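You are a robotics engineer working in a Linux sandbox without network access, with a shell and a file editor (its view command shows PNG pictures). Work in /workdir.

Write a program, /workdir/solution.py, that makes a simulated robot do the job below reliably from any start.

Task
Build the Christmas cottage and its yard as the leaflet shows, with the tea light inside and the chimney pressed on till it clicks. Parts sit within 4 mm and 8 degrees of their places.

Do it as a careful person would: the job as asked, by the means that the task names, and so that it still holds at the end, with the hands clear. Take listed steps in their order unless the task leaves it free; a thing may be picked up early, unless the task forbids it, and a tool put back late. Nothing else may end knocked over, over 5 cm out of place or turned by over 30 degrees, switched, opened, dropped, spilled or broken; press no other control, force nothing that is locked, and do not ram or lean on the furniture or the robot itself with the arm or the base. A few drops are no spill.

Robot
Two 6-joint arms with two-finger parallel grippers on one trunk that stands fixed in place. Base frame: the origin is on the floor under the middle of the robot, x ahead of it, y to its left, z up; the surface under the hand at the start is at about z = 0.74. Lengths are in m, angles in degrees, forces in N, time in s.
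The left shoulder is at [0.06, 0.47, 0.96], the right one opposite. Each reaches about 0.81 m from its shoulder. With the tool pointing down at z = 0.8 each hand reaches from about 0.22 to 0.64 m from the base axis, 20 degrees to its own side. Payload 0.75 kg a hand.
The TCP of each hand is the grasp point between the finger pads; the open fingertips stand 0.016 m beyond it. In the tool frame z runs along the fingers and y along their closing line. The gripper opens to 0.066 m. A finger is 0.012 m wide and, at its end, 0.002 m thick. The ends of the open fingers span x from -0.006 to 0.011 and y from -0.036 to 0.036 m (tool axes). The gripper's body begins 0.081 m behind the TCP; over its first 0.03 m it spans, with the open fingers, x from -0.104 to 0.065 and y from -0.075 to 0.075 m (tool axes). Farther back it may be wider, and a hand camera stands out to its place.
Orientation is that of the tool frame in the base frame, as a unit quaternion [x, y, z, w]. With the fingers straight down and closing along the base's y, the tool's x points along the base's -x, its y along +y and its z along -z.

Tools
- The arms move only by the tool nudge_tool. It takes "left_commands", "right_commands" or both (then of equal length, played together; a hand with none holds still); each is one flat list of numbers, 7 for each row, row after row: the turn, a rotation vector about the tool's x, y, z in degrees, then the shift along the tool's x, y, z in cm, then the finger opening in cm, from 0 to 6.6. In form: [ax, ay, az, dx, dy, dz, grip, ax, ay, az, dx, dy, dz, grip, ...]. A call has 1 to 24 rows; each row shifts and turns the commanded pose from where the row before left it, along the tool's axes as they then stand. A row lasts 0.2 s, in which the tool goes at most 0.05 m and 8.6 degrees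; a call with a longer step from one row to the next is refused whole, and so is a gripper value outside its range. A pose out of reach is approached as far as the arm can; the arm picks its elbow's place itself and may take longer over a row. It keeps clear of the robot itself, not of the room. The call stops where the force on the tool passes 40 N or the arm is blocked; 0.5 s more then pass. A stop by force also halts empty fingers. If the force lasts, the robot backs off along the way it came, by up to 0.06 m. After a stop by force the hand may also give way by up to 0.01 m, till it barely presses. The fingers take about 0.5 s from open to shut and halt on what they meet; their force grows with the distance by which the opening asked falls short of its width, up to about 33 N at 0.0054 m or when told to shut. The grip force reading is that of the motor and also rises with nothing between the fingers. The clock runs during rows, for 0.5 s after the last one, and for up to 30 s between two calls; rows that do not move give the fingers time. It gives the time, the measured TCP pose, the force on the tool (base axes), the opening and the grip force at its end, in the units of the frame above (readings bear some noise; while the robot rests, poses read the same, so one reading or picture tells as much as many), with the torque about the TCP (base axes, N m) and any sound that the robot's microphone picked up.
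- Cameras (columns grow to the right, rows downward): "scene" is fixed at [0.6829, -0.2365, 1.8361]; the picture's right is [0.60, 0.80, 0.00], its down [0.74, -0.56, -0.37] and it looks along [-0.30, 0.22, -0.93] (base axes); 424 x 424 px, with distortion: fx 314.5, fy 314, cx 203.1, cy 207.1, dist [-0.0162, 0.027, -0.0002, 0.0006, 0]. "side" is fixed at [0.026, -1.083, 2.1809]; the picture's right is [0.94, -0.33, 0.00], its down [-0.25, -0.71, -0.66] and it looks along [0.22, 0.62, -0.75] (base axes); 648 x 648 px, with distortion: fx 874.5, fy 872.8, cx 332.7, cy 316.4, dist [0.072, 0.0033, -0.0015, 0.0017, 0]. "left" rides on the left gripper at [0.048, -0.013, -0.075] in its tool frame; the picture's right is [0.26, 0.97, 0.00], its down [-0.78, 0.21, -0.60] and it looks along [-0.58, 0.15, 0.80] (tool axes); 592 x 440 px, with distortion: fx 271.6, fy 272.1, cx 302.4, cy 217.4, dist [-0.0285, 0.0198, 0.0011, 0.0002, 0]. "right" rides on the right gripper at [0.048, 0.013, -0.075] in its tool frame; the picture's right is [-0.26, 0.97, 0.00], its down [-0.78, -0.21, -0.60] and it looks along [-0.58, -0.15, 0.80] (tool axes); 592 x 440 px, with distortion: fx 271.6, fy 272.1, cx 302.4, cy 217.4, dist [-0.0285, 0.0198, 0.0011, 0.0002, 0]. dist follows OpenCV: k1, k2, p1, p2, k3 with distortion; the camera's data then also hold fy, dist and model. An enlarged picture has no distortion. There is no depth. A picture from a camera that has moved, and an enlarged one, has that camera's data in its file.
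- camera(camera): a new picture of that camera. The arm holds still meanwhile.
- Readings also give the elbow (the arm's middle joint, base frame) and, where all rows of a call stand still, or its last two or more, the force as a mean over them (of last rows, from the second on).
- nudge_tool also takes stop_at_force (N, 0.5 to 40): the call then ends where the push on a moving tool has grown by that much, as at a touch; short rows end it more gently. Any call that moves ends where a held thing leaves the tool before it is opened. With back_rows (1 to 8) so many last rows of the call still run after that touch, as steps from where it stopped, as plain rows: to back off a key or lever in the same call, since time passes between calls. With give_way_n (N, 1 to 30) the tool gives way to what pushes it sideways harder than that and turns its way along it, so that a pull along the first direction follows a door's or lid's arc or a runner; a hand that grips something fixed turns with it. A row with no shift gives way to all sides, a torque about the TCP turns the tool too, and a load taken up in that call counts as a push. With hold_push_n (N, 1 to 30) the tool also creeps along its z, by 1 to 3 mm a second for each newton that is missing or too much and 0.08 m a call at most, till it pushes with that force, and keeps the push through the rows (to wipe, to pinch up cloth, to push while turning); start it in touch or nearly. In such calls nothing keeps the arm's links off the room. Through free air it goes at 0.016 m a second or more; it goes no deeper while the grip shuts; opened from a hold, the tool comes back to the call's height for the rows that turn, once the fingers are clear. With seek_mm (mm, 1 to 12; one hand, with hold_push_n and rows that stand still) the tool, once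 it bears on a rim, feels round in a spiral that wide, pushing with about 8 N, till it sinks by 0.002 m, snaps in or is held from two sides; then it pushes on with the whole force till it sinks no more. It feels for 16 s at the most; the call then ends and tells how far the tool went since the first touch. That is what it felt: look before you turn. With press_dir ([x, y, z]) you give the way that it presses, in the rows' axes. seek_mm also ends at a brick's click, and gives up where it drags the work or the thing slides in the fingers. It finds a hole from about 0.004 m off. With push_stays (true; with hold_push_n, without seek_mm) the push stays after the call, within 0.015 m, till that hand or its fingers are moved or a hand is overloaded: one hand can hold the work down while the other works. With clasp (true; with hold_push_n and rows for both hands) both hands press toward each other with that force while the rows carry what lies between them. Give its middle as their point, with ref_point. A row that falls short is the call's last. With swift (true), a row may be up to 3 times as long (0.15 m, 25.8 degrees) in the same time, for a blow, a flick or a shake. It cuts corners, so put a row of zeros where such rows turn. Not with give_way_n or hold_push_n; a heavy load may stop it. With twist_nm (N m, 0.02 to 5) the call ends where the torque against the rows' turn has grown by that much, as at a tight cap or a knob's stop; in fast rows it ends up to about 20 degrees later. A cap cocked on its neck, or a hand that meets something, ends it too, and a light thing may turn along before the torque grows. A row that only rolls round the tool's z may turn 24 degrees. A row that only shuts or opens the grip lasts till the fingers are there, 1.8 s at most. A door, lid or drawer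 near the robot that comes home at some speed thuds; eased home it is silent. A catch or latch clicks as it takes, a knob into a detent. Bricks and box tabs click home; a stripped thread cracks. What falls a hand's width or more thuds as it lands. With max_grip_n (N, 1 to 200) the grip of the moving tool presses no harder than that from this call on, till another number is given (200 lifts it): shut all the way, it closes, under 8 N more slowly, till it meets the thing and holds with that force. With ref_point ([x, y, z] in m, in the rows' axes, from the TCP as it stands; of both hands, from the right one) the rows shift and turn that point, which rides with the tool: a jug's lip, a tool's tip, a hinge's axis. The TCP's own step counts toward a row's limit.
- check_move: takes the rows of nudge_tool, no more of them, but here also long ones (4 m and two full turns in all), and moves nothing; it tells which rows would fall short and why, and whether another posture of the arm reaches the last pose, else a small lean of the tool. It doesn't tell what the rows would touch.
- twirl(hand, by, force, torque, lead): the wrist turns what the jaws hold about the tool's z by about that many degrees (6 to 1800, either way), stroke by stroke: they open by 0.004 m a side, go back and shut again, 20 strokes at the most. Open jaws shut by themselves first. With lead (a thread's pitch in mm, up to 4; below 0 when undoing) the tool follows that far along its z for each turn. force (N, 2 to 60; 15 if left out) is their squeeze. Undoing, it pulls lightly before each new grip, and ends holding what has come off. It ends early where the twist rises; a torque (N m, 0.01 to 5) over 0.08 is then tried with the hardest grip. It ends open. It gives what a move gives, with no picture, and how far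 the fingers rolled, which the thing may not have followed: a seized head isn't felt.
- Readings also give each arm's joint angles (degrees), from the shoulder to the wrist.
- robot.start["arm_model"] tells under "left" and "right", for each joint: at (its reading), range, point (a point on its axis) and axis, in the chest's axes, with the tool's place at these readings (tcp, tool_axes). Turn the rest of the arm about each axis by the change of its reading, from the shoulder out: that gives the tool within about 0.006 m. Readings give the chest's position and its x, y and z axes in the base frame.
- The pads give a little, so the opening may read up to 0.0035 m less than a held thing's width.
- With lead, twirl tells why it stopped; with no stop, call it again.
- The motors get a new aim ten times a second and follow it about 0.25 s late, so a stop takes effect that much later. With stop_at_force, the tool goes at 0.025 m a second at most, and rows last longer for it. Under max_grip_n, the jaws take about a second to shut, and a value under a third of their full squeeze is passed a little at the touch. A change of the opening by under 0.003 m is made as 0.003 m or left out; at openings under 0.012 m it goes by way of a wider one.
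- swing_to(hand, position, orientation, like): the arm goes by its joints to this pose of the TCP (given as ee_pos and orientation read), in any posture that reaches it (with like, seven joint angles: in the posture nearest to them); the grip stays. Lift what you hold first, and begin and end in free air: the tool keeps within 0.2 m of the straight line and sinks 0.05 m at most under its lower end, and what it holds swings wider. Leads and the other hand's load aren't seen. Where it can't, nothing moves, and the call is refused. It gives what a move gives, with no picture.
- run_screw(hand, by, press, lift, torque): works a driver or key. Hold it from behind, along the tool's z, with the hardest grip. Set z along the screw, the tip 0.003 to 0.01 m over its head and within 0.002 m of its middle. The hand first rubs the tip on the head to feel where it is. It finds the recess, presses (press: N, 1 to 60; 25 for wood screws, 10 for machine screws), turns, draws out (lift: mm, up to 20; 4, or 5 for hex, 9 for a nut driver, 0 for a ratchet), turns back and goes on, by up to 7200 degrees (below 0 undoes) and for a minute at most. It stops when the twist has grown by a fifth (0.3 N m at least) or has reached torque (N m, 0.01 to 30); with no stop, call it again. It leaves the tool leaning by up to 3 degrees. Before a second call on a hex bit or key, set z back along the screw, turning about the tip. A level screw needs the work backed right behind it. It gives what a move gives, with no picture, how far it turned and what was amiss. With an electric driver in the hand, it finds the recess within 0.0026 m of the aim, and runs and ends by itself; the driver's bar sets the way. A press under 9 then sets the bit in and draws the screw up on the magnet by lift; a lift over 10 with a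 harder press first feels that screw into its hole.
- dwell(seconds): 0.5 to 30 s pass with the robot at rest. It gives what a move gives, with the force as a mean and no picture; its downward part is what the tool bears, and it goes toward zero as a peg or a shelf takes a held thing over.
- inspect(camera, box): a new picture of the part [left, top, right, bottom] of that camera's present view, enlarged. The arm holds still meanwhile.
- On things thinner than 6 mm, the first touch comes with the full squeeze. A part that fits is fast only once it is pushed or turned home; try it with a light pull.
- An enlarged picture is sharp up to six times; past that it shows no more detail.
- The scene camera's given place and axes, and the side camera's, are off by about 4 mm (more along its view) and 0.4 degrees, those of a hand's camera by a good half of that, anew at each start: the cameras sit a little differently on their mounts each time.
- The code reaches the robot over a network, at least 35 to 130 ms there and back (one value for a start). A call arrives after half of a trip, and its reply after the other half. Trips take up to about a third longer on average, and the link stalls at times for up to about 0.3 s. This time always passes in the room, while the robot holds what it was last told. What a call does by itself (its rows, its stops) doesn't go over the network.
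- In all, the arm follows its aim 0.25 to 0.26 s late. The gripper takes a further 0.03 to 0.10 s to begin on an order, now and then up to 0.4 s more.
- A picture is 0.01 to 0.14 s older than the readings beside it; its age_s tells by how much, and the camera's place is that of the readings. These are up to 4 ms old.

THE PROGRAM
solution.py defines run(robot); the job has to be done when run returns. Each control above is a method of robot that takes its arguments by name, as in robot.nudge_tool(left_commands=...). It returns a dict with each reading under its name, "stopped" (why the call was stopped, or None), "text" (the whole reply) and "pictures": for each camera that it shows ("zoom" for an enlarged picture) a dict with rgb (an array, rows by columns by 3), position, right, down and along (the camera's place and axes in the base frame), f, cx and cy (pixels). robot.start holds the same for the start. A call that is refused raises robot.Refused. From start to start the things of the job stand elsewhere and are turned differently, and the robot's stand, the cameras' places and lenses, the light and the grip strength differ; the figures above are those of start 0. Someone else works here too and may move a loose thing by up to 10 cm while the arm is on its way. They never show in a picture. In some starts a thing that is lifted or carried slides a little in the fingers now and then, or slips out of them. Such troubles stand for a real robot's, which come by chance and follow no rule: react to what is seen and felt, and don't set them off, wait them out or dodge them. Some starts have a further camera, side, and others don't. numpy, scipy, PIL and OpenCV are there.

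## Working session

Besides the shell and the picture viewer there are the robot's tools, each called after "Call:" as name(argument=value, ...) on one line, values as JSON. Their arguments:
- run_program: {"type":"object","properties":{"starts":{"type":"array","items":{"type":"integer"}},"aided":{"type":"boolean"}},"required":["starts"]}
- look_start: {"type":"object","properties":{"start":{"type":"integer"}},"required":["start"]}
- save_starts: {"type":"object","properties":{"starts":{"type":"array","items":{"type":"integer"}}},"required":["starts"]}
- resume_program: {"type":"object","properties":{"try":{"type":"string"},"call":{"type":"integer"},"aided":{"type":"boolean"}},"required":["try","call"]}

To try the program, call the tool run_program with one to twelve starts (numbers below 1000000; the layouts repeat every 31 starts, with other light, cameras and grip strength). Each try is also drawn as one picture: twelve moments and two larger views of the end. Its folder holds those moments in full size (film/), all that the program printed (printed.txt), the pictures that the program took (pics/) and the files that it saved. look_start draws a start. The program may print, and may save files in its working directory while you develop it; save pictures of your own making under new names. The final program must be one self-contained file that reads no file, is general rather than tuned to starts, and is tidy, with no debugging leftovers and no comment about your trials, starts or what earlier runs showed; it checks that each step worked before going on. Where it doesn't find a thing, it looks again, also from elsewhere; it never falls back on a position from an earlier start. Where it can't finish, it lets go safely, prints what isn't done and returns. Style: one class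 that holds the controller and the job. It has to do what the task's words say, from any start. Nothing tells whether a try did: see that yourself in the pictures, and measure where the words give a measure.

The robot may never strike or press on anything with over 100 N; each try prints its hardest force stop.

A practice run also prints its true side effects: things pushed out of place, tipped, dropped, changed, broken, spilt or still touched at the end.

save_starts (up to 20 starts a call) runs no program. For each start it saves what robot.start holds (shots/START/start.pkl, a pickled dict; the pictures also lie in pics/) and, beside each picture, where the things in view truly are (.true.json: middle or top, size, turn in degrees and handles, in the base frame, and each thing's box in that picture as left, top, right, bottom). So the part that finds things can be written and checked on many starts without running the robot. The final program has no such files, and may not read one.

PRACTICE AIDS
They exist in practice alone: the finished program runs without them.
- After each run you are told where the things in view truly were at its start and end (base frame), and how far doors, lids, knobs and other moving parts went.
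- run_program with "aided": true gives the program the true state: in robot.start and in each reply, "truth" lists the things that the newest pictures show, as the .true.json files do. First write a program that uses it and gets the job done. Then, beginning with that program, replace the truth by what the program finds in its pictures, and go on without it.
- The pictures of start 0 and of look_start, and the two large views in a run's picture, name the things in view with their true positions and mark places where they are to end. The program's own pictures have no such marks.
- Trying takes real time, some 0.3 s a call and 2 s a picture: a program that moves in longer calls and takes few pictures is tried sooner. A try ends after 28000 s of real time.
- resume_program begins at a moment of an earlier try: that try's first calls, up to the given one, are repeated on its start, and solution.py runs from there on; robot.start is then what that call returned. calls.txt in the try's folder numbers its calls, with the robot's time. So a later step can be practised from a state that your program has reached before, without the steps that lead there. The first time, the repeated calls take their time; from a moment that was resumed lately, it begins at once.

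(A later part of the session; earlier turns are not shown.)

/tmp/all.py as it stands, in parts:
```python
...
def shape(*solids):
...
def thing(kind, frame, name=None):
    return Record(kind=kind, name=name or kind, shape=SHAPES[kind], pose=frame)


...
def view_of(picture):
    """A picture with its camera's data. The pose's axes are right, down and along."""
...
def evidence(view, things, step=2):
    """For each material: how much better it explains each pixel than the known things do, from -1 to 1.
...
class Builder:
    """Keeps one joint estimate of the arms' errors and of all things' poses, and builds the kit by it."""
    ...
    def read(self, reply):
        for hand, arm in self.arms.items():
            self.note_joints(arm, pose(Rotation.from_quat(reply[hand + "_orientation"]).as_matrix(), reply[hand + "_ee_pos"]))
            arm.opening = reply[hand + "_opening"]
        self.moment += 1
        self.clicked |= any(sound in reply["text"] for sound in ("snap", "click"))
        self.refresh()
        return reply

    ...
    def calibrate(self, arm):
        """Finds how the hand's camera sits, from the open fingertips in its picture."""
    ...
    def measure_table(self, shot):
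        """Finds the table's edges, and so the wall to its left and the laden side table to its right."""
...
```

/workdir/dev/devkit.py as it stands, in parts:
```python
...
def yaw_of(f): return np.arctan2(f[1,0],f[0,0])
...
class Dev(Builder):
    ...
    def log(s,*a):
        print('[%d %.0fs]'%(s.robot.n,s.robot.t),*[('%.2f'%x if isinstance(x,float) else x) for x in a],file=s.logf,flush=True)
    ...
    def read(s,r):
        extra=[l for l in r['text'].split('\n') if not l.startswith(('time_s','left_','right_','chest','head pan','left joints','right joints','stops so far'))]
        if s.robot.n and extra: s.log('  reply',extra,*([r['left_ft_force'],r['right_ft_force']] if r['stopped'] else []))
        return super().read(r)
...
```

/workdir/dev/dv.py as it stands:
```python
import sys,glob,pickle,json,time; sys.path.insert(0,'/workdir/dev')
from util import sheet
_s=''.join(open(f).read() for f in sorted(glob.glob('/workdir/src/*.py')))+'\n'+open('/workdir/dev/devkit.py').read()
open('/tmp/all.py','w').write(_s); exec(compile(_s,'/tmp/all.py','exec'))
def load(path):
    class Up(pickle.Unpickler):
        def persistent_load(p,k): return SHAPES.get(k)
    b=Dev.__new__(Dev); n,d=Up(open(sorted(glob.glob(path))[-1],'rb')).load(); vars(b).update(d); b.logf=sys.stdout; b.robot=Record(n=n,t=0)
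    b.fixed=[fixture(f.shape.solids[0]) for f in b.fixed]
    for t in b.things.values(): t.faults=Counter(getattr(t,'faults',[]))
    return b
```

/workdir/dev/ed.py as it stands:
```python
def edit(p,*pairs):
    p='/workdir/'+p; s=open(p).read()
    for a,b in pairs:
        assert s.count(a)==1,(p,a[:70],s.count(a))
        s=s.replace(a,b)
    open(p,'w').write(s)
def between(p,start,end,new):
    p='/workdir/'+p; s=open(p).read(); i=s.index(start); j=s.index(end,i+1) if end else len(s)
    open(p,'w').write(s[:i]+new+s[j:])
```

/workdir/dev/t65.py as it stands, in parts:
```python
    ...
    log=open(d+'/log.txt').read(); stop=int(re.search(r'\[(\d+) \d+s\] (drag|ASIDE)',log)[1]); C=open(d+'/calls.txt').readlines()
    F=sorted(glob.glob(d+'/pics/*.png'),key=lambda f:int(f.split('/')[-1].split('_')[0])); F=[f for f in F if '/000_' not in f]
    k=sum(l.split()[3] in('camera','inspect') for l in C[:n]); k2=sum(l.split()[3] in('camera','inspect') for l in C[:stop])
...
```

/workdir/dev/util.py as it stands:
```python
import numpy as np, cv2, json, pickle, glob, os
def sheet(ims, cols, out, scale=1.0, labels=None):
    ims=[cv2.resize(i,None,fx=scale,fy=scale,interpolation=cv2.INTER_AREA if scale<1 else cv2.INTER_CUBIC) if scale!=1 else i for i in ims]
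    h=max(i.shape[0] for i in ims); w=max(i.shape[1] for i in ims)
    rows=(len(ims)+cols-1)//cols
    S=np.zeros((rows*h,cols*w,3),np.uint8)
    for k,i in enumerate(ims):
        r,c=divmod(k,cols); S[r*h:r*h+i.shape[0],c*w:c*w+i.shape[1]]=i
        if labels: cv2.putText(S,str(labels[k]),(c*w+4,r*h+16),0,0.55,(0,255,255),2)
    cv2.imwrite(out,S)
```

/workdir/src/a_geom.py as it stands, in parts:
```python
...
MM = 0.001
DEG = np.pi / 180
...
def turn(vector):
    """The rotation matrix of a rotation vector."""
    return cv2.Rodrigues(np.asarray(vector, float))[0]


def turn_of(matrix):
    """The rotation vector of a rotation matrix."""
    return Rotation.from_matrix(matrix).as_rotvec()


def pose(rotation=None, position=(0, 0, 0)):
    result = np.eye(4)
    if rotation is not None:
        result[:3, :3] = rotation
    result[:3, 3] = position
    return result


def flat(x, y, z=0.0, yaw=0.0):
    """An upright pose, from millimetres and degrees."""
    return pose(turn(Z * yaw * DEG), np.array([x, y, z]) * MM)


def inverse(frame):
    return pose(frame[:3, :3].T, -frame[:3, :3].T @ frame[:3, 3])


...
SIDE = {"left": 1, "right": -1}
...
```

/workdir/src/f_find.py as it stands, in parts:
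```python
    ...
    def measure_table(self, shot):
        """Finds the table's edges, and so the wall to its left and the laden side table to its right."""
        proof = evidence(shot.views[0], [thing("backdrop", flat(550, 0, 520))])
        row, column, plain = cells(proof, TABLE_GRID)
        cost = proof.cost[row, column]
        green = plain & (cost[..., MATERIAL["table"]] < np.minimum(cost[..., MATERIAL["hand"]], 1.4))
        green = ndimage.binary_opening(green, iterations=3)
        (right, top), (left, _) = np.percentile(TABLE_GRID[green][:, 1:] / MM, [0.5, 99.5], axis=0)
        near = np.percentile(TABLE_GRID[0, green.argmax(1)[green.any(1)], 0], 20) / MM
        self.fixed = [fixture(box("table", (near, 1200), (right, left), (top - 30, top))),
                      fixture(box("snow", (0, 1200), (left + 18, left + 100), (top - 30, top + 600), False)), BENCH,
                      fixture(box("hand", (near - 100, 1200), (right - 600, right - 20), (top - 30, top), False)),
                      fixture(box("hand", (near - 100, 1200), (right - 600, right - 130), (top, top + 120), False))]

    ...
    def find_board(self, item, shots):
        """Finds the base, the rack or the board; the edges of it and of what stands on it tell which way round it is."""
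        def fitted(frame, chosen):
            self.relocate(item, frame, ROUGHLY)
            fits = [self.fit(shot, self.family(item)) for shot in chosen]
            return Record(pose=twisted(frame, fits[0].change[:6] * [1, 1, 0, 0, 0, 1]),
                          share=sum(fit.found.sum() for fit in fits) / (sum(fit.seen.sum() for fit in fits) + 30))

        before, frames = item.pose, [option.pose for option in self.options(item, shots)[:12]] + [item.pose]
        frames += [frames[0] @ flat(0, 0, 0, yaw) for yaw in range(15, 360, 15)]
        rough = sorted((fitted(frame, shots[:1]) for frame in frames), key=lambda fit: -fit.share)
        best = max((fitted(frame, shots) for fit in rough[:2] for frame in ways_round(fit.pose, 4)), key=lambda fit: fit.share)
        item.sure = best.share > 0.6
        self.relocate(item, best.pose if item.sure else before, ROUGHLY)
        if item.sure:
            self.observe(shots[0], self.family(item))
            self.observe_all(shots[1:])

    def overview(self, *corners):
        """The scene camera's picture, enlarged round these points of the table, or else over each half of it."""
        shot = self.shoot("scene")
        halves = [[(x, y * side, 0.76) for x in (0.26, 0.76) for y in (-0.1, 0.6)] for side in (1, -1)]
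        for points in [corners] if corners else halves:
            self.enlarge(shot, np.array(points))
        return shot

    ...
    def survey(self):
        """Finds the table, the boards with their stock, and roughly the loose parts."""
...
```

View /workdir/v/wide.png

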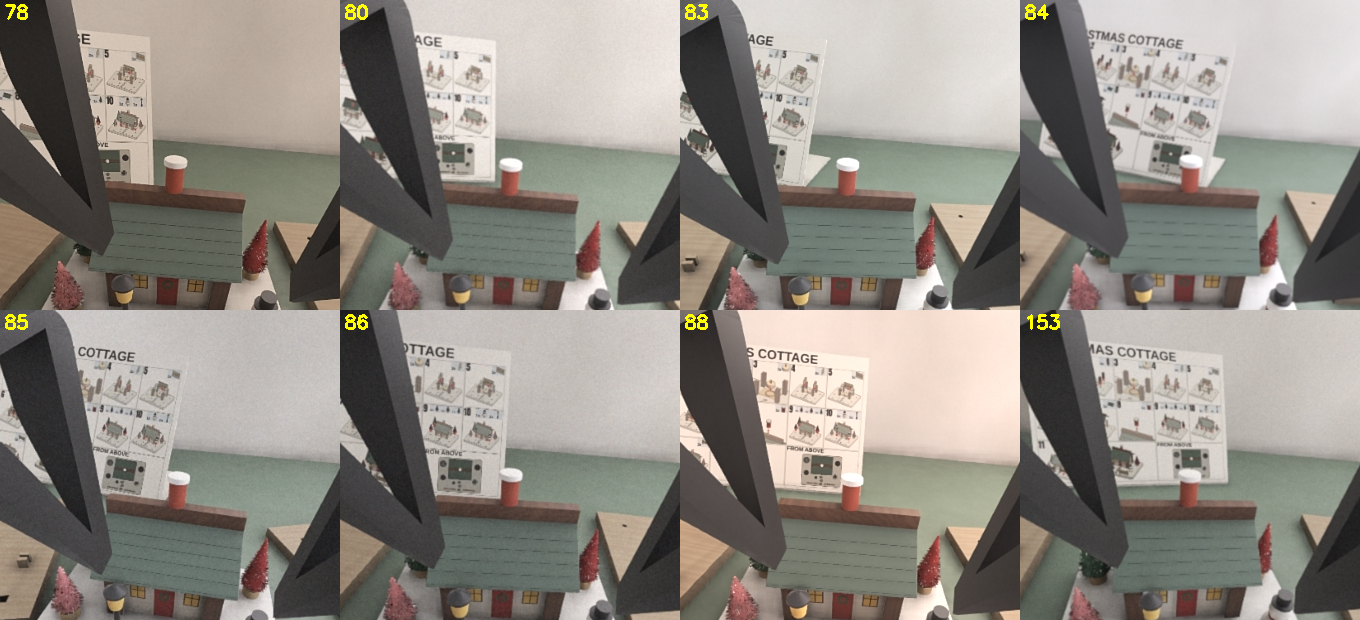

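Call:
run_program(starts=[90,92,93,125,157,189,221,253])

```text
start 90: the program ran to its end; ended at 1644 s after 840 calls; force stops 0; side effects: none; picture: runs/045_start90/film.png
truly, at the start (base frame, m): snowy yard base middle [0.516, 0.028, 0.752], turned -14.0 degrees; grooved corner post middle [0.386, 0.436, 0.785], turned -90.0 degrees; grooved corner post middle [0.386, 0.37, 0.785], turned -90.0 degrees; grooved corner post middle [0.387, 0.304, 0.785], turned -90.0 degrees; grooved corner post middle [0.387, 0.238, 0.785], turned -90.0 degrees; door wall middle [0.446, 0.402, 0.793], turned -90.0 degrees; window wall middle [0.447, 0.272, 0.793], turned -90.0 degrees; gable wall middle [0.506, 0.422, 0.812], turned -90.0 degrees; gable wall middle [0.581, 0.423, 0.812], turned -90.0 degrees; battery tea light middle [0.385, -0.182, 0.776], turned -104.0 degrees; cottage roof middle [0.557, 0.286, 0.794], turned -90.0 degrees; picket fence middle [0.415, -0.365, 0.77], turned -90.0 degrees; picket fence middle [0.47, -0.365, 0.77], turned -90.0 degrees; green brush tree middle [0.615, -0.2, 0.804], turned -90.0 degrees; pink brush tree middle [0.53, -0.117, 0.753], turned -152.0 degrees; red brush tree middle [0.46, -0.517, 0.754], turned 2.0 degrees
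truly, at the end (base frame, m): snowy yard base middle [0.423, 0.05, 0.752], turned -11.0 degrees; grooved corner post middle [0.384, 0.131, 0.787], turned -101.0 degrees; grooved corner post middle [0.488, 0.111, 0.788], turned 169.0 degrees; grooved corner post middle [0.474, 0.038, 0.787], turned 79.0 degrees; grooved corner post middle [0.37, 0.058, 0.787], turned -11.0 degrees; door wall middle [0.423, 0.048, 0.795], turned 169.0 degrees; window wall middle [0.437, 0.121, 0.795], turned -11.0 degrees; gable wall middle [0.482, 0.076, 0.814], turned 79.0 degrees; gable wall middle [0.377, 0.096, 0.814], turned 79.0 degrees; cottage roof middle [0.43, 0.086, 0.859], turned 169.0 degrees; picket fence middle [0.415, -0.365, 0.77], turned -90.0 degrees; picket fence middle [0.47, -0.365, 0.77], turned -90.0 degrees; green brush tree middle [0.333, 0.131, 0.806], turned -137.0 degrees; pink brush tree middle [0.321, 0.05, 0.788], turned 5.0 degrees; red brush tree middle [0.762, -0.073, 0.754], turned 100.0 degrees; little lamp post middle [0.52, -0.2, 0.794], turned -90.0 degrees
Stopped: no grip gets hold of the red tree.
Not in place: red tree, snowman, lamp, fence 1, fence 2.

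start 92: the program ran to its end; ended at 1634 s after 988 calls; force stops 0; side effects: none; picture: runs/045_start92/film.png
truly, at the start (base frame, m): snowy yard base middle [0.542, 0.022, 0.752], turned 179.0 degrees; grooved corner post middle [0.438, 0.426, 0.785], turned -92.0 degrees; grooved corner post middle [0.436, 0.36, 0.785], turned -92.0 degrees; grooved corner post middle [0.434, 0.294, 0.785], turned -92.0 degrees; grooved corner post middle [0.431, 0.228, 0.785], turned -92.0 degrees; door wall middle [0.497, 0.389, 0.793], turned -92.0 degrees; window wall middle [0.492, 0.259, 0.793], turned -92.0 degrees; gable wall middle [0.558, 0.407, 0.812], turned -92.0 degrees; gable wall middle [0.633, 0.404, 0.812], turned -92.0 degrees; battery tea light middle [0.457, -0.274, 0.776], turned 71.0 degrees; cottage roof middle [0.594, 0.248, 0.794], turned -4.0 degrees; picket fence middle [0.403, -0.364, 0.77], turned -91.0 degrees; picket fence middle [0.458, -0.365, 0.77], turned -91.0 degrees; green brush tree middle [0.666, -0.174, 0.798], turned -91.0 degrees; pink brush tree middle [0.395, -0.141, 0.78], turned -1.0 degrees; red brush tree middle [0.746, -0.238, 0.754], turned 86.0 degrees
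truly, at the end (base frame, m): snowy yard base middle [0.416, 0.045, 0.753], turned 176.0 degrees; grooved corner post middle [0.464, -0.031, 0.787], turned 86.0 degrees; grooved corner post middle [0.358, -0.024, 0.787], turned -3.0 degrees; grooved corner post middle [0.363, 0.05, 0.787], turned -94.0 degrees; grooved corner post middle [0.469, 0.043, 0.788], turned 177.0 degrees; door wall middle [0.416, 0.046, 0.795], turned 176.0 degrees; window wall middle [0.411, -0.028, 0.794], turned 176.0 degrees; gable wall middle [0.36, 0.013, 0.813], turned 86.0 degrees; gable wall middle [0.467, 0.006, 0.814], turned -94.0 degrees; battery tea light middle [0.413, 0.009, 0.778], turned 76.0 degrees; cottage roof middle [0.411, 0.009, 0.858], turned -4.0 degrees; picket fence middle [0.363, 0.134, 0.772], turned -4.0 degrees; picket fence middle [0.479, 0.127, 0.773], turned 176.0 degrees; green brush tree middle [0.515, -0.024, 0.807], turned -52.0 degrees; pink brush tree middle [0.517, 0.058, 0.789], turned -162.0 degrees; red brush tree middle [0.31, -0.004, 0.795], turned 19.0 degrees
The cottage and its yard are built.

start 93: the program ran to its end; ended at 1484 s after 915 calls; force stops 0; side effects: none; picture: runs/045_start93/film.png
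truly, at the start (base frame, m): snowy yard base middle [0.517, 0.042, 0.752], turned 83.0 degrees; grooved corner post middle [0.345, 0.439, 0.785], turned -78.0 degrees; grooved corner post middle [0.359, 0.375, 0.785], turned -78.0 degrees; grooved corner post middle [0.372, 0.31, 0.785], turned -78.0 degrees; grooved corner post middle [0.386, 0.246, 0.785], turned -78.0 degrees; door wall middle [0.411, 0.417, 0.793], turned -78.0 degrees; window wall middle [0.438, 0.29, 0.793], turned -78.0 degrees; gable wall middle [0.466, 0.449, 0.812], turned -78.0 degrees; gable wall middle [0.539, 0.465, 0.812], turned -78.0 degrees; battery tea light middle [0.337, -0.191, 0.776], turned 23.0 degrees; cottage roof middle [0.572, 0.305, 0.794], turned 96.0 degrees; picket fence middle [0.353, -0.359, 0.77], turned -94.0 degrees; picket fence middle [0.408, -0.362, 0.77], turned -94.0 degrees; green brush tree middle [0.564, -0.208, 0.804], turned -94.0 degrees; pink brush tree middle [0.621, -0.221, 0.78], turned 84.0 degrees; red brush tree middle [0.328, -0.433, 0.788], turned 95.0 degrees
truly, at the end (base frame, m): snowy yard base middle [0.368, 0.047, 0.752], turned 85.0 degrees; grooved corner post middle [0.292, 0.001, 0.787], turned -5.0 degrees; grooved corner post middle [0.302, 0.107, 0.787], turned -95.0 degrees; grooved corner post middle [0.375, 0.1, 0.787], turned 175.0 degrees; grooved corner post middle [0.366, -0.006, 0.787], turned 84.0 degrees; door wall middle [0.371, 0.047, 0.795], turned 85.0 degrees; window wall middle [0.297, 0.054, 0.795], turned 85.0 degrees; gable wall middle [0.339, 0.104, 0.814], turned 175.0 degrees; gable wall middle [0.33, -0.003, 0.814], turned 175.0 degrees; battery tea light middle [0.334, 0.051, 0.778], turned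 -25.0 degrees; cottage roof middle [0.334, 0.051, 0.859], turned -95.0 degrees; picket fence middle [0.46, 0.098, 0.772], turned -95.0 degrees; picket fence middle [0.449, -0.018, 0.772], turned 85.0 degrees; green brush tree middle [0.298, -0.05, 0.806], turned 52.0 degrees; pink brush tree middle [0.379, -0.054, 0.788], turned -134.0 degrees; red brush tree middle [0.323, 0.155, 0.796], turned 39.0 degrees
The cottage and its yard are built.

start 125: the program ran to its end; ended at 321 s after 149 calls; force stops 0; side effects: none; picture: runs/045_start125/film.png
truly, at the start (base frame, m): snowy yard base middle [0.471, 0.074, 0.752], turned -87.0 degrees; grooved corner post middle [0.297, 0.483, 0.785], turned -83.0 degrees; grooved corner post middle [0.306, 0.417, 0.785], turned -83.0 degrees; grooved corner post middle [0.314, 0.352, 0.785], turned -83.0 degrees; grooved corner post middle [0.322, 0.286, 0.785], turned -83.0 degrees; door wall middle [0.361, 0.456, 0.793], turned -83.0 degrees; window wall middle [0.378, 0.327, 0.793], turned -83.0 degrees; gable wall middle [0.418, 0.483, 0.812], turned -83.0 degrees; gable wall middle [0.492, 0.493, 0.812], turned -83.0 degrees; battery tea light middle [0.362, -0.214, 0.776], turned 61.0 degrees; cottage roof middle [0.491, 0.316, 0.794], turned -83.0 degrees; picket fence middle [0.315, -0.315, 0.77], turned -90.0 degrees; picket fence middle [0.37, -0.315, 0.77], turned -90.0 degrees; green brush tree middle [0.676, -0.337, 0.754], turned -133.0 degrees; pink brush tree middle [0.644, -0.255, 0.753], turned -33.0 degrees; red brush tree middle [0.496, -0.387, 0.788], turned -89.0 degrees
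truly, at the end (base frame, m): snowy yard base middle [0.471, 0.074, 0.752], turned -87.0 degrees; grooved corner post middle [0.297, 0.483, 0.785], turned -83.0 degrees; grooved corner post middle [0.306, 0.417, 0.785], turned -83.0 degrees; grooved corner post middle [0.314, 0.352, 0.785], turned -83.0 degrees; grooved corner post middle [0.322, 0.286, 0.785], turned -83.0 degrees; door wall middle [0.361, 0.456, 0.793], turned -83.0 degrees; window wall middle [0.378, 0.327, 0.793], turned -83.0 degrees; gable wall middle [0.418, 0.483, 0.812], turned -83.0 degrees; gable wall middle [0.492, 0.493, 0.812], turned -83.0 degrees; battery tea light middle [0.362, -0.214, 0.776], turned 61.0 degrees; cottage roof middle [0.491, 0.316, 0.794], turned -83.0 degrees; picket fence middle [0.315, -0.315, 0.77], turned -90.0 degrees; picket fence middle [0.37, -0.315, 0.77], turned -90.0 degrees; green brush tree middle [0.676, -0.337, 0.754], turned -133.0 degrees; pink brush tree middle [0.644, -0.255, 0.753], turned -33.0 degrees; red brush tree middle [0.496, -0.387, 0.788], turned -89.0 degrees
Stopped: the base, the rack or the board can't be found.
Not in place: post 1, post 2, post 3, post 4, tea light, gable 1, gable 2, window wall, door wall, roof, chimney, green tree, pink tree, red tree, snowman, lamp, fence 1, fence 2.

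start 157: the program ran to its end; ended at 1652 s after 982 calls; force stops 0; side effects: none; picture: runs/045_start157/film.png
truly, at the start (base frame, m): snowy yard base middle [0.502, 0.036, 0.752], turned -98.0 degrees; grooved corner post middle [0.371, 0.456, 0.785], turned -92.0 degrees; grooved corner post middle [0.369, 0.39, 0.785], turned -92.0 degrees; grooved corner post middle [0.366, 0.324, 0.785], turned -92.0 degrees; grooved corner post middle [0.363, 0.258, 0.785], turned -92.0 degrees; door wall middle [0.43, 0.419, 0.793], turned -92.0 degrees; window wall middle [0.424, 0.289, 0.793], turned -92.0 degrees; gable wall middle [0.491, 0.436, 0.812], turned -92.0 degrees; gable wall middle [0.566, 0.433, 0.812], turned -92.0 degrees; battery tea light middle [0.387, -0.227, 0.776], turned -94.0 degrees; cottage roof middle [0.572, 0.292, 0.794], turned -13.0 degrees; picket fence middle [0.332, -0.347, 0.77], turned -93.0 degrees; picket fence middle [0.387, -0.351, 0.77], turned -93.0 degrees; green brush tree middle [0.541, -0.194, 0.804], turned -93.0 degrees; pink brush tree middle [0.383, -0.439, 0.78], turned -83.0 degrees; red brush tree middle [0.593, -0.293, 0.788], turned 102.0 degrees
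truly, at the end (base frame, m): snowy yard base middle [0.368, 0.038, 0.752], turned -98.0 degrees; grooved corner post middle [0.446, 0.08, 0.787], turned 172.0 degrees; grooved corner post middle [0.431, -0.025, 0.787], turned 82.0 degrees; grooved corner post middle [0.358, -0.015, 0.787], turned -8.0 degrees; grooved corner post middle [0.373, 0.09, 0.787], turned -99.0 degrees; door wall middle [0.365, 0.038, 0.795], turned 82.0 degrees; window wall middle [0.439, 0.026, 0.795], turned 81.0 degrees; gable wall middle [0.395, -0.02, 0.814], turned 172.0 degrees; gable wall middle [0.41, 0.085, 0.814], turned -8.0 degrees; battery tea light middle [0.402, 0.033, 0.778], turned 17.0 degrees; cottage roof middle [0.402, 0.032, 0.859], turned -98.0 degrees; picket fence middle [0.274, -0.007, 0.772], turned 82.0 degrees; picket fence middle [0.291, 0.107, 0.772], turned -98.0 degrees; green brush tree middle [0.444, 0.13, 0.806], turned 7.0 degrees; pink brush tree middle [0.362, 0.139, 0.788], turned 57.0 degrees; red brush tree middle [0.407, -0.072, 0.796], turned -158.0 degrees
The cottage and its yard are built.

start 189: the program ran to its end; ended at 1635 s after 980 calls; force stops 0; side effects: none; picture: runs/045_start189/film.png
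truly, at the start (base frame, m): snowy yard base middle [0.431, 0.007, 0.752], turned -174.0 degrees; grooved corner post middle [0.369, 0.397, 0.785], turned -86.0 degrees; grooved corner post middle [0.374, 0.331, 0.785], turned -86.0 degrees; grooved corner post middle [0.379, 0.266, 0.785], turned -86.0 degrees; grooved corner post middle [0.384, 0.2, 0.785], turned -86.0 degrees; door wall middle [0.431, 0.367, 0.793], turned -86.0 degrees; window wall middle [0.441, 0.237, 0.793], turned -86.0 degrees; gable wall middle [0.49, 0.391, 0.812], turned -86.0 degrees; gable wall middle [0.564, 0.397, 0.812], turned -86.0 degrees; battery tea light middle [0.311, -0.218, 0.765], turned 53.0 degrees; cottage roof middle [0.559, 0.243, 0.794], turned 148.0 degrees; picket fence middle [0.365, -0.365, 0.77], turned -90.0 degrees; picket fence middle [0.42, -0.365, 0.77], turned -90.0 degrees; green brush tree middle [0.565, -0.2, 0.804], turned -90.0 degrees; pink brush tree middle [0.7, -0.335, 0.753], turned 89.0 degrees; red brush tree middle [0.577, -0.437, 0.788], turned -56.0 degrees
truly, at the end (base frame, m): snowy yard base middle [0.363, 0.049, 0.752], turned -175.0 degrees; grooved corner post middle [0.422, -0.018, 0.787], turned 96.0 degrees; grooved corner post middle [0.317, -0.028, 0.787], turned 6.0 degrees; grooved corner post middle [0.31, 0.045, 0.787], turned -85.0 degrees; grooved corner post middle [0.415, 0.056, 0.787], turned -175.0 degrees; door wall middle [0.363, 0.05, 0.795], turned -175.0 degrees; window wall middle [0.37, -0.023, 0.795], turned 5.0 degrees; gable wall middle [0.314, 0.009, 0.814], turned 95.0 degrees; gable wall middle [0.418, 0.019, 0.814], turned 95.0 degrees; battery tea light middle [0.367, 0.013, 0.778], turned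 -117.0 degrees; cottage roof middle [0.367, 0.014, 0.859], turned -174.0 degrees; picket fence middle [0.297, 0.129, 0.772], turned 6.0 degrees; picket fence middle [0.412, 0.14, 0.772], turned -175.0 degrees; green brush tree middle [0.471, -0.004, 0.806], turned -167.0 degrees; pink brush tree middle [0.46, 0.078, 0.788], turned 47.0 degrees; red brush tree middle [0.266, -0.016, 0.796], turned -147.0 degrees
The cottage and its yard are built.

start 221: the program ran to its end; ended at 1436 s after 915 calls; force stops 0; side effects: none; picture: runs/045_start221/film.png
truly, at the start (base frame, m): snowy yard base middle [0.48, 0.028, 0.752], turned -11.0 degrees; grooved corner post middle [0.354, 0.412, 0.785], turned -85.0 degrees; grooved corner post middle [0.359, 0.346, 0.785], turned -85.0 degrees; grooved corner post middle [0.365, 0.28, 0.785], turned -85.0 degrees; grooved corner post middle [0.37, 0.215, 0.785], turned -85.0 degrees; door wall middle [0.417, 0.382, 0.793], turned -85.0 degrees; window wall middle [0.427, 0.252, 0.793], turned -85.0 degrees; gable wall middle [0.475, 0.407, 0.812], turned -85.0 degrees; gable wall middle [0.549, 0.413, 0.812], turned -85.0 degrees; battery tea light middle [0.303, -0.303, 0.765], turned -4.0 degrees; cottage roof middle [0.559, 0.276, 0.794], turned -15.0 degrees; picket fence middle [0.359, -0.38, 0.77], turned -89.0 degrees; picket fence middle [0.414, -0.379, 0.77], turned -89.0 degrees; green brush tree middle [0.614, -0.268, 0.798], turned 9.0 degrees; pink brush tree middle [0.558, -0.297, 0.786], turned -89.0 degrees; red brush tree middle [0.583, -0.552, 0.754], turned -55.0 degrees
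truly, at the end (base frame, m): snowy yard base middle [0.372, 0.039, 0.752], turned -8.0 degrees; grooved corner post middle [0.329, 0.118, 0.787], turned -98.0 degrees; grooved corner post middle [0.435, 0.103, 0.787], turned 172.0 degrees; grooved corner post middle [0.424, 0.03, 0.787], turned 82.0 degrees; grooved corner post middle [0.319, 0.045, 0.787], turned -8.0 degrees; door wall middle [0.372, 0.037, 0.795], turned -8.0 degrees; gable wall middle [0.429, 0.066, 0.814], turned 82.0 degrees; gable wall middle [0.324, 0.081, 0.814], turned -98.0 degrees; battery tea light middle [0.377, 0.075, 0.778], turned -177.0 degrees; cottage roof middle [0.377, 0.073, 0.859], turned 172.0 degrees; picket fence middle [0.417, -0.054, 0.772], turned 172.0 degrees; picket fence middle [0.303, -0.037, 0.772], turned 172.0 degrees; green brush tree middle [0.279, 0.115, 0.806], turned 78.0 degrees; pink brush tree middle [0.27, 0.034, 0.788], turned -166.0 degrees; red brush tree middle [0.482, 0.079, 0.796], turned 73.0 degrees; little lamp post middle [0.33, -0.003, 0.796], turned -150.0 degrees
The cottage and its yard are built.

start 253: the program ran to its end; ended at 1661 s after 989 calls; force stops 0; side effects: none; picture: runs/045_start253/film.png
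truly, at the start (base frame, m): snowy yard base middle [0.519, 0.016, 0.752], turned -91.0 degrees; grooved corner post middle [0.364, 0.452, 0.785], turned -95.0 degrees; grooved corner post middle [0.359, 0.386, 0.785], turned -95.0 degrees; grooved corner post middle [0.353, 0.32, 0.785], turned -95.0 degrees; grooved corner post middle [0.348, 0.254, 0.785], turned -95.0 degrees; door wall middle [0.421, 0.412, 0.793], turned -95.0 degrees; window wall middle [0.41, 0.282, 0.793], turned -95.0 degrees; gable wall middle [0.483, 0.427, 0.812], turned -95.0 degrees; gable wall middle [0.557, 0.42, 0.812], turned -95.0 degrees; battery tea light middle [0.286, -0.382, 0.759], turned 100.0 degrees; cottage roof middle [0.552, 0.271, 0.794], turned -74.0 degrees; picket fence middle [0.359, -0.378, 0.77], turned -91.0 degrees; picket fence middle [0.414, -0.379, 0.77], turned -91.0 degrees; green brush tree middle [0.587, -0.121, 0.775], turned 110.0 degrees; pink brush tree middle [0.559, -0.3, 0.786], turned -91.0 degrees; red brush tree middle [0.618, -0.312, 0.788], turned -166.0 degrees
truly, at the end (base frame, m): snowy yard base middle [0.371, 0.038, 0.752], turned -91.0 degrees; grooved corner post middle [0.445, 0.089, 0.787], turned 178.0 degrees; grooved corner post middle [0.442, -0.017, 0.787], turned 88.0 degrees; grooved corner post middle [0.368, -0.015, 0.787], turned -1.0 degrees; grooved corner post middle [0.371, 0.091, 0.787], turned -91.0 degrees; door wall middle [0.369, 0.038, 0.795], turned 89.0 degrees; window wall middle [0.444, 0.036, 0.795], turned 89.0 degrees; gable wall middle [0.406, -0.016, 0.814], turned 179.0 degrees; gable wall middle [0.409, 0.09, 0.814], turned 178.0 degrees; battery tea light middle [0.407, 0.037, 0.778],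 turned 26.0 degrees; cottage roof middle [0.407, 0.037, 0.859], turned 89.0 degrees; picket fence middle [0.284, -0.018, 0.772], turned 88.0 degrees; picket fence middle [0.287, 0.098, 0.772], turned 89.0 degrees; green brush tree middle [0.436, 0.139, 0.806], turned -84.0 degrees; pink brush tree middle [0.354, 0.138, 0.788], turned -176.0 degrees; red brush tree middle [0.424, -0.066, 0.796], turned -40.0 degrees
The cottage and its yard are built.
```

```bash
cd /workdir && ls -v runs/045_start125/pics | grep png | head -24 | tr '\n' ' '; ls runs/045_start125/pics | grep -c png; p=runs/045_start125/pics; dev/show v/a.png 3 330 $(ls -v $p/*_left.png | sed -n '2,4p') $(ls -v $p/*_right.png | sed -n '2,4p') $(ls -v $p/*_zoom.png | sed -n '3,4p'); awk '{print $4}' runs/045_start125/calls.txt | uniq -c | awk '{printf "%s%s ",$1,substr($2,1,1)}'
```

```text
000_left.png 000_right.png 000_scene.png 000_side.png 001_left.png 002_right.png 003_scene.png 004_zoom.png 005_zoom.png 008_scene.png 009_zoom.png 010_zoom.png 011_left.png 012_right.png 016_scene.png 017_zoom.png 018_zoom.png 019_left.png 020_right.png 024_scene.png 025_zoom.png 026_zoom.png 027_left.png 028_right.png 109
3c 2i 2s 1c 2i 2c 2n 1c 2i 2c 2n 1c 2i 2c 2n 1c 2i 2c 2n 1c 2i 2c 2n 1c 2i 2c 2n 1c 2i 2c 2n 1c 2i 2c 2n 1c 2i 2c 2n 1c 2i 2c 2n 1c 2i 2c 2n 1c 2i 2c 2n 1c 2i 2c 2n 1c 2i 2c 2n 1c 2i 2c 2n 1c 2i 2c 2n 1c 2i 2c 2n 1c 2i 2c 2n 1c 2i 2c 2n 1c 2i 2c 4n 
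```

View /workdir/v/a.png

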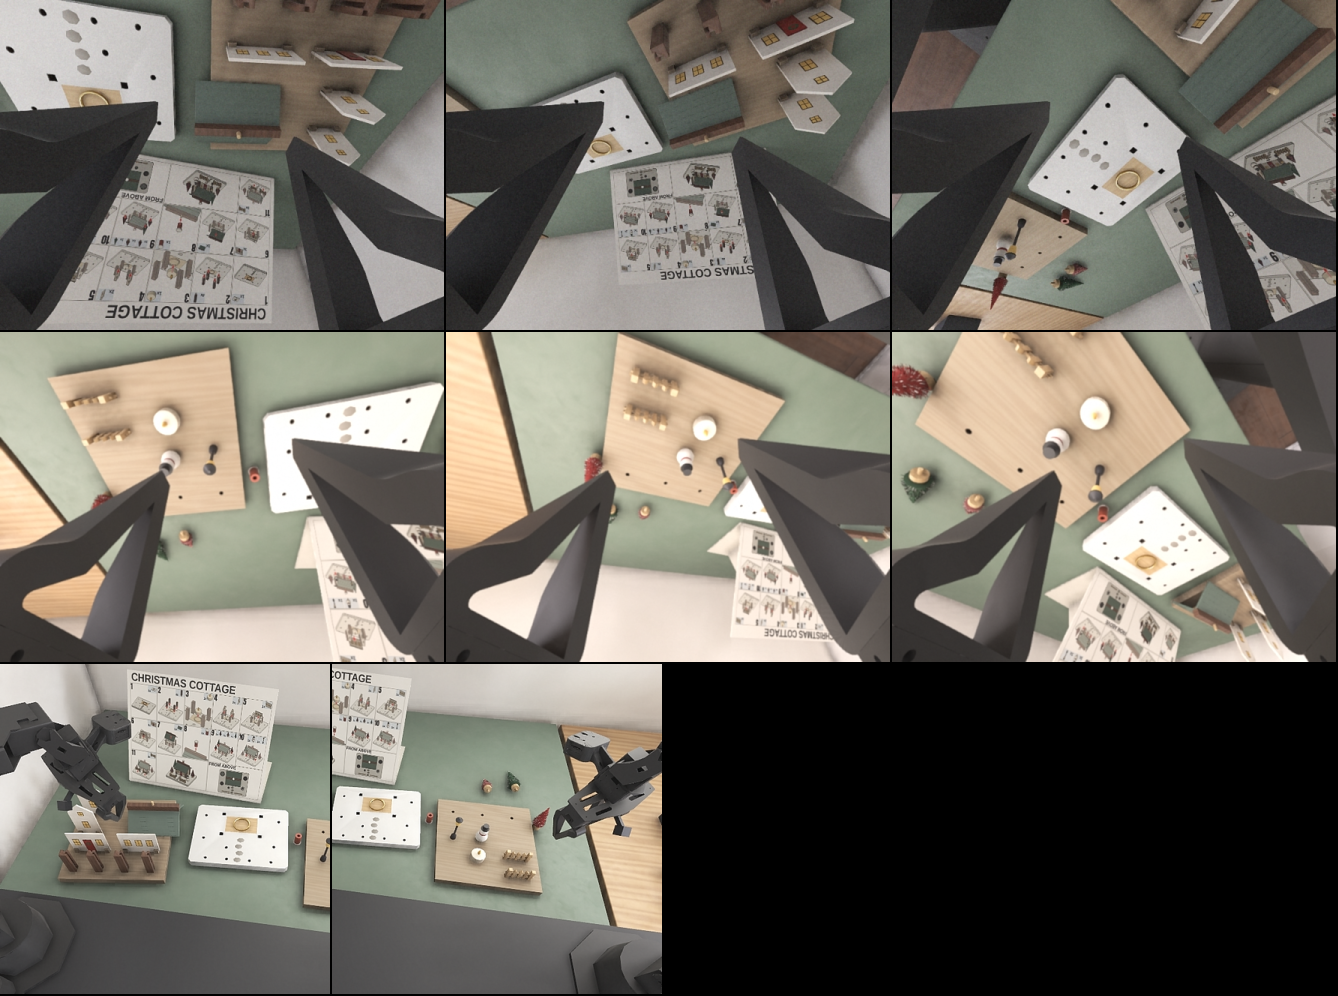

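```bash
cd /workdir && grep -l "class Replay\|class Fake\|class Tape" dev/*.py; cat runs/045_start125/pics/011_left.json | tr -d ' \n' | cut -c1-500; echo; cat runs/045_start125/pics/009_zoom.json | tr -d ' \n' | cut -c1-400; echo; ls runs/045_start125/pics | grep json | head -8 | tr '\n' ' '; ls runs/*/pics/000_left.json | wc -l; ls -d runs/* | wc -l; cd dev; python - <<'EOF'
from dv import *
for f in sorted(glob.glob('/workdir/runs/041_*/cp_survey*'))[:3]:
    b=load(f); print([ (a.lens[:3,3]*1e3,turn_of(a.lens[:3,:3])/DEG) for a in b.arms.values()])
EOF
```

```text
dev/sv.py
{"position":[0.2157,0.3289,1.0893],"right":[0.2131,0.9759,-0.0484],"down":[0.6618,-0.1077,0.7419],"along":[0.7187,-0.1901,-0.6689],"f":271.6,"cx":302.4,"cy":217.4,"fy":272.1,"dist":[-0.0285,0.0198,0.0011,0.0002,0],"model":"radial","age_s":0.017}

{"position":[-0.1376,0.01,1.4915],"right":[0.1422,-0.9898,0.0],"down":[-0.8348,-0.1199,-0.5373],"along":[0.5319,0.0764,-0.8434],"f":443.8,"cx":298.7,"cy":276.1,"age_s":0.039}

000_left.json 000_right.json 000_scene.json 000_side.json 001_left.json 002_right.json 003_scene.json 004_zoom.json 93
171
[(array([ 48.79, -12.61, -73.92]), array([-31.35, -24.02,  72.38])), (array([ 48.33,  12.74, -75.74]), array([-25.76, -33.44, 100.78]))]
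[(array([ 48.54, -12.75, -74.2 ]), array([-31.13, -24.02,  72.48])), (array([ 48.08,  12.53, -76.  ]), array([-25.67, -33.41, 100.83]))]
[(array([ 48.74, -12.61, -74.12]), array([-31.25, -23.91,  72.5 ])), (array([ 47.75,  12.44, -75.74]), array([-25.59, -33.31, 100.75]))]
```

```bash
cd /workdir && cat dev/sv.py; ls runs/*/pics/000_left.json | sed 's/.*start//; s/\/.*//' | sort -nu | wc -l
```

```text
from lay import *
class Replay:
    Refused=Exception
    def __init__(s,rec): rec=[dict(r,text='') for r in rec]; s.rec=rec; s.start=rec[0]; s.i=0
    def __getattr__(s,n):
        def f(**k): s.i+=1; return s.rec[s.i]
        return f
def begin(S):
    os.makedirs(f'/tmp/sv/{S}',exist_ok=True); os.chdir(f'/tmp/sv/{S}')
    b=Dev(Replay(pickle.load(open(f'/workdir/runs/014_start{S}/rec.pkl','rb')))); A=list(b.arms.values())
    for a in A: b.calibrate(a)
    for a in A: b.read(b.robot.swing_to())
    sc=b.shoot('scene'); sc.views+=b.shoot('scene',[1]).views+b.shoot('scene',[1]).views
    return b,sc,[b.shoot(a.hand) for a in A]
def check(b,S):
    out=[]
    for it in b.things.values():
        key={'post':'corner','tea light':'tea','window wall':'window','door wall':'door'}.get(it.kind,it.kind.split()[0])
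        T=[t for t in truth(S) if key in t['name']]
        if not T or it.name in('post 2','post 3','post 4','gable 1','gable 2','door wall','window wall','fence 2'): continue
        m=carry(it.pose,it.shape.middle); t=min(T,key=lambda t:norm(m-t['centre']))
        tilt=np.degrees(np.arccos(np.clip(it.pose[2,2],-1,1)))
        out.append('%s %.0f/%.0f%s'%(it.name[:4],norm((m-t['centre'])[:2])*1e3,(m-t['centre'])[2]*1e3,' y%.0f'%((np.degrees(yaw_of(it.pose))-t['yaw']+90)%(360 if it.kind=='base' else 180)-90) if it.kind in('base','roof','post','fence') else ' t%.0f:%.0f'%(tilt,t['tilt'])))
    c=b.things['chimney'].pose; print(S,' | '.join(out),'| chim',c[:3,3],'t%.0f'%np.degrees(np.arccos(np.clip(c[2,2],-1,1))))
if __name__=='__main__':
  for S in map(int,sys.argv[1:]):
    b,sc,H=begin(S); t0=time.time(); spots=b.measure_table(sc); far=flat(0,0,-5000); ok=[]
    for n in BOARDS:
        it=b.add(n,n,far,SEATED)
        for name,kind,spot in STOCK.get(n,()): b.add(name,kind,far@flat(*spot),SEATED,it)
        b.trials=[]; ok.append(b.find_board(it,[sc]+H))
    t1=time.time(); b.measure_leaflet(sc,spots)
    for h in H: b.observe(h,list(b.things.values()))
    sh=[]
    for n in ('roof','green tree','red tree','pink tree','tea light','chimney'):
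        it=b.add(n,n,far,SEATED); o=b.options(it,[sc]+H); sh.append('%.2f'%o[0].share+'(%.2f)'%(max([p.score for p in o if norm(p.pose[:3,3]-o[0].pose[:3,3])>.05]+[0])/o[0].score) if o else 'none')
        if o: b.relocate(it,o[0].pose,spread_of(4,8))
    print(S,ok,[np.r_[f.shape.solids[0].low[:2],f.shape.solids[0].high[1]] for f in b.fixed[::2]],sh,'%.0fs %.0fs'%(t1-t0,time.time()-t1)); check(b,S)
    cv2.imwrite('all.png',np.hstack([draw(v,b.others(),list(b.things.values()))[:424] for s in [sc]+H for v in b.aimed(s).views[-2:]]))
    b.save('sv')
70
```

```bash
cd /workdir && cat > dev/tape.py <<'EOF'
# replays the survey of a run from its saved pictures
from dv import *
import os
LENS={'left':pose(turn(np.array([-31.25,-24.0,72.45])*DEG),np.array([48.7,-12.65,-74.1])*MM),'right':pose(turn(np.array([-25.67,-33.4,100.8])*DEG),np.array([48.05,12.57,-75.8])*MM)}
def pic(f):
    d=json.load(open(f[:-3]+'json')); d['rgb']=cv2.imread(f)[...,::-1]; return d
class End(Exception): pass
class Tape:
    class Refused(Exception): pass
    def __init__(s,d):
        fs=sorted(glob.glob(d+'/pics/*.png'),key=lambda f:int(os.path.basename(f).split('_')[0]))
        s.files=[f for f in fs if '/000_' not in f]; s.start=dict(s.reading(),pictures={h:pic(d+'/pics/000_%s.png'%h) for h in SIDE})
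    def reading(s):
        r={'text':'','stopped':None}
        for h in SIDE:
            t=view_of(pic(next(f for f in s.files if f.endswith(h+'.png')))).pose@inverse(LENS[h])
            r.update({h+'_ee_pos':t[:3,3],h+'_orientation':Rotation.from_matrix(t[:3,:3]).as_quat(),h+'_opening':.066})
        return r
    def give(s,k):
        if not s.files[0].endswith(k+'.png'): raise End()
        return {'pictures':{k:pic(s.files.pop(0))}}
    def camera(s,camera): return s.give(camera)
    def inspect(s,camera,box): return s.give('zoom')
class Taped(Dev):
    def outlook(s,index):
        if [f.split('_')[-1][:-4] for f in s.robot.r.files[:5]]!=['scene','zoom','zoom','left','right']: raise End()
        Builder.read(s,s.robot.r.reading()); s.log('OUTLOOK',index); s.shots=[s.overview(),*map(s.shoot,SIDE)]; return s.shots
    def save(s,n): pass
def taped(d,cls=Taped):
    w='/tmp/tape/'+os.path.basename(d); os.makedirs(w,exist_ok=True); os.chdir(w); return cls(Tape(d))
def tapes(): return [d for d in sorted(glob.glob('/workdir/runs/*')) if all(os.path.exists(d+'/pics/'+f) for f in('000_left.png','003_scene.png','008_scene.png','012_right.png'))]
if __name__=='__main__':
    b=taped(glob.glob('/workdir/runs/'+sys.argv[1])[0]); b.logf=sys.stdout
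    try: b.survey()
    except (End,Trouble) as e: print(repr(e))
EOF
python - <<'EOF'
import sys; sys.path.insert(0,'/workdir/dev')
from ed import *
edit('src/f_find.py',("""        item.sure = best.share > 0.6
""","""        item.sure = best.share > 0.6
        self.log("BOARD", item.name, len(frames), rough[0].share, best.share, best.pose[:3, 3] * 1e3, float(yaw_of(best.pose) / DEG))
"""))
EOF
cd dev; export OMP_NUM_THREADS=1; timeout 500 python tape.py 045_start125 2>&1 | cut -c1-170 | head -40
```

```text
[1 0s]   see#0 l sur 1.8 fing:61/61(2.9) othe:62/62(2.9) 
[2 0s]   see#1 r sur 1.3 fing:62/62(2.9) othe:53/60(2.8) 
[5 0s] OUTLOOK 0
[10 0s] BOARD base 36 0.41 0.41 [798.3  145.78 760.  ] 169.48
[10 0s] BOARD board 32 0.31 0.40 [556.62 369.23 758.  ] -166.04
[10 0s] BOARD rack 36 0.38 0.39 [693.21 322.73 758.  ] 94.53
[10 0s] OUTLOOK 1
[15 0s] BOARD base 36 0.42 0.41 [636.91  87.77 760.  ] 94.91
[15 0s] BOARD board 36 0.30 0.37 [ 595.28 -298.46  758.  ] 70.77
[15 0s] BOARD rack 36 0.37 0.36 [641.09 162.36 758.  ] 86.81
[15 0s] OUTLOOK 2
[20 0s] BOARD base 36 0.40 0.40 [711.11 152.92 760.  ] -95.62
[20 0s] BOARD board 26 0.26 0.22 [ 565.94 -162.13  758.  ] 172.91
[20 0s] BOARD rack 36 0.45 0.40 [788.5  197.41 758.  ] 103.76
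[20 0s] OUTLOOK 3
[25 0s] BOARD base 36 0.41 0.42 [721.68 275.67 760.  ] -95.74
[25 0s] BOARD board 33 0.29 0.36 [618.46 302.48 758.  ] -117.90
[25 0s] BOARD rack 36 0.39 0.36 [686.67 290.69 758.  ] 101.66
[25 0s] OUTLOOK 4
[30 0s] BOARD base 36 0.42 0.37 [807.36 215.79 760.  ] -156.85
[30 0s] BOARD board 36 0.31 0.36 [556.33 299.7  758.  ] -103.62
[30 0s] BOARD rack 36 0.38 0.37 [700.04 294.3  758.  ] 17.66
Trouble("the base, the rack or the board can't be found")
```

```bash
cd /workdir/dev && cat > t107.py <<'EOF'
from tape import *
b=taped('/workdir/runs/045_start125')
for a in b.arms.values(): b.calibrate(a)
b.overview(); shots=b.outlook(0); b.measure_table(shots[0]); t=b.fixed[0].shape.solids[0]; print(t.low,t.high)
v=shots[0].views[0]; proof=evidence(v,[thing("backdrop", flat(550, 0, 520))])
g=(proof.cost[...,1]<np.minimum(proof.cost[...,0],1.4)); g=cv2.resize(g.astype(np.uint8),tuple(v.size),interpolation=0)>0
im=v.rgb[...,::-1].astype(np.uint8).copy(); m=im.copy(); m[g]=(255,0,255)
cv2.imwrite('/workdir/v/a.png',np.hstack([im,m]))
EOF
python t107.py
```

```text
[ 0.57 -0.38  0.71] [1.2  0.7  0.74]
```

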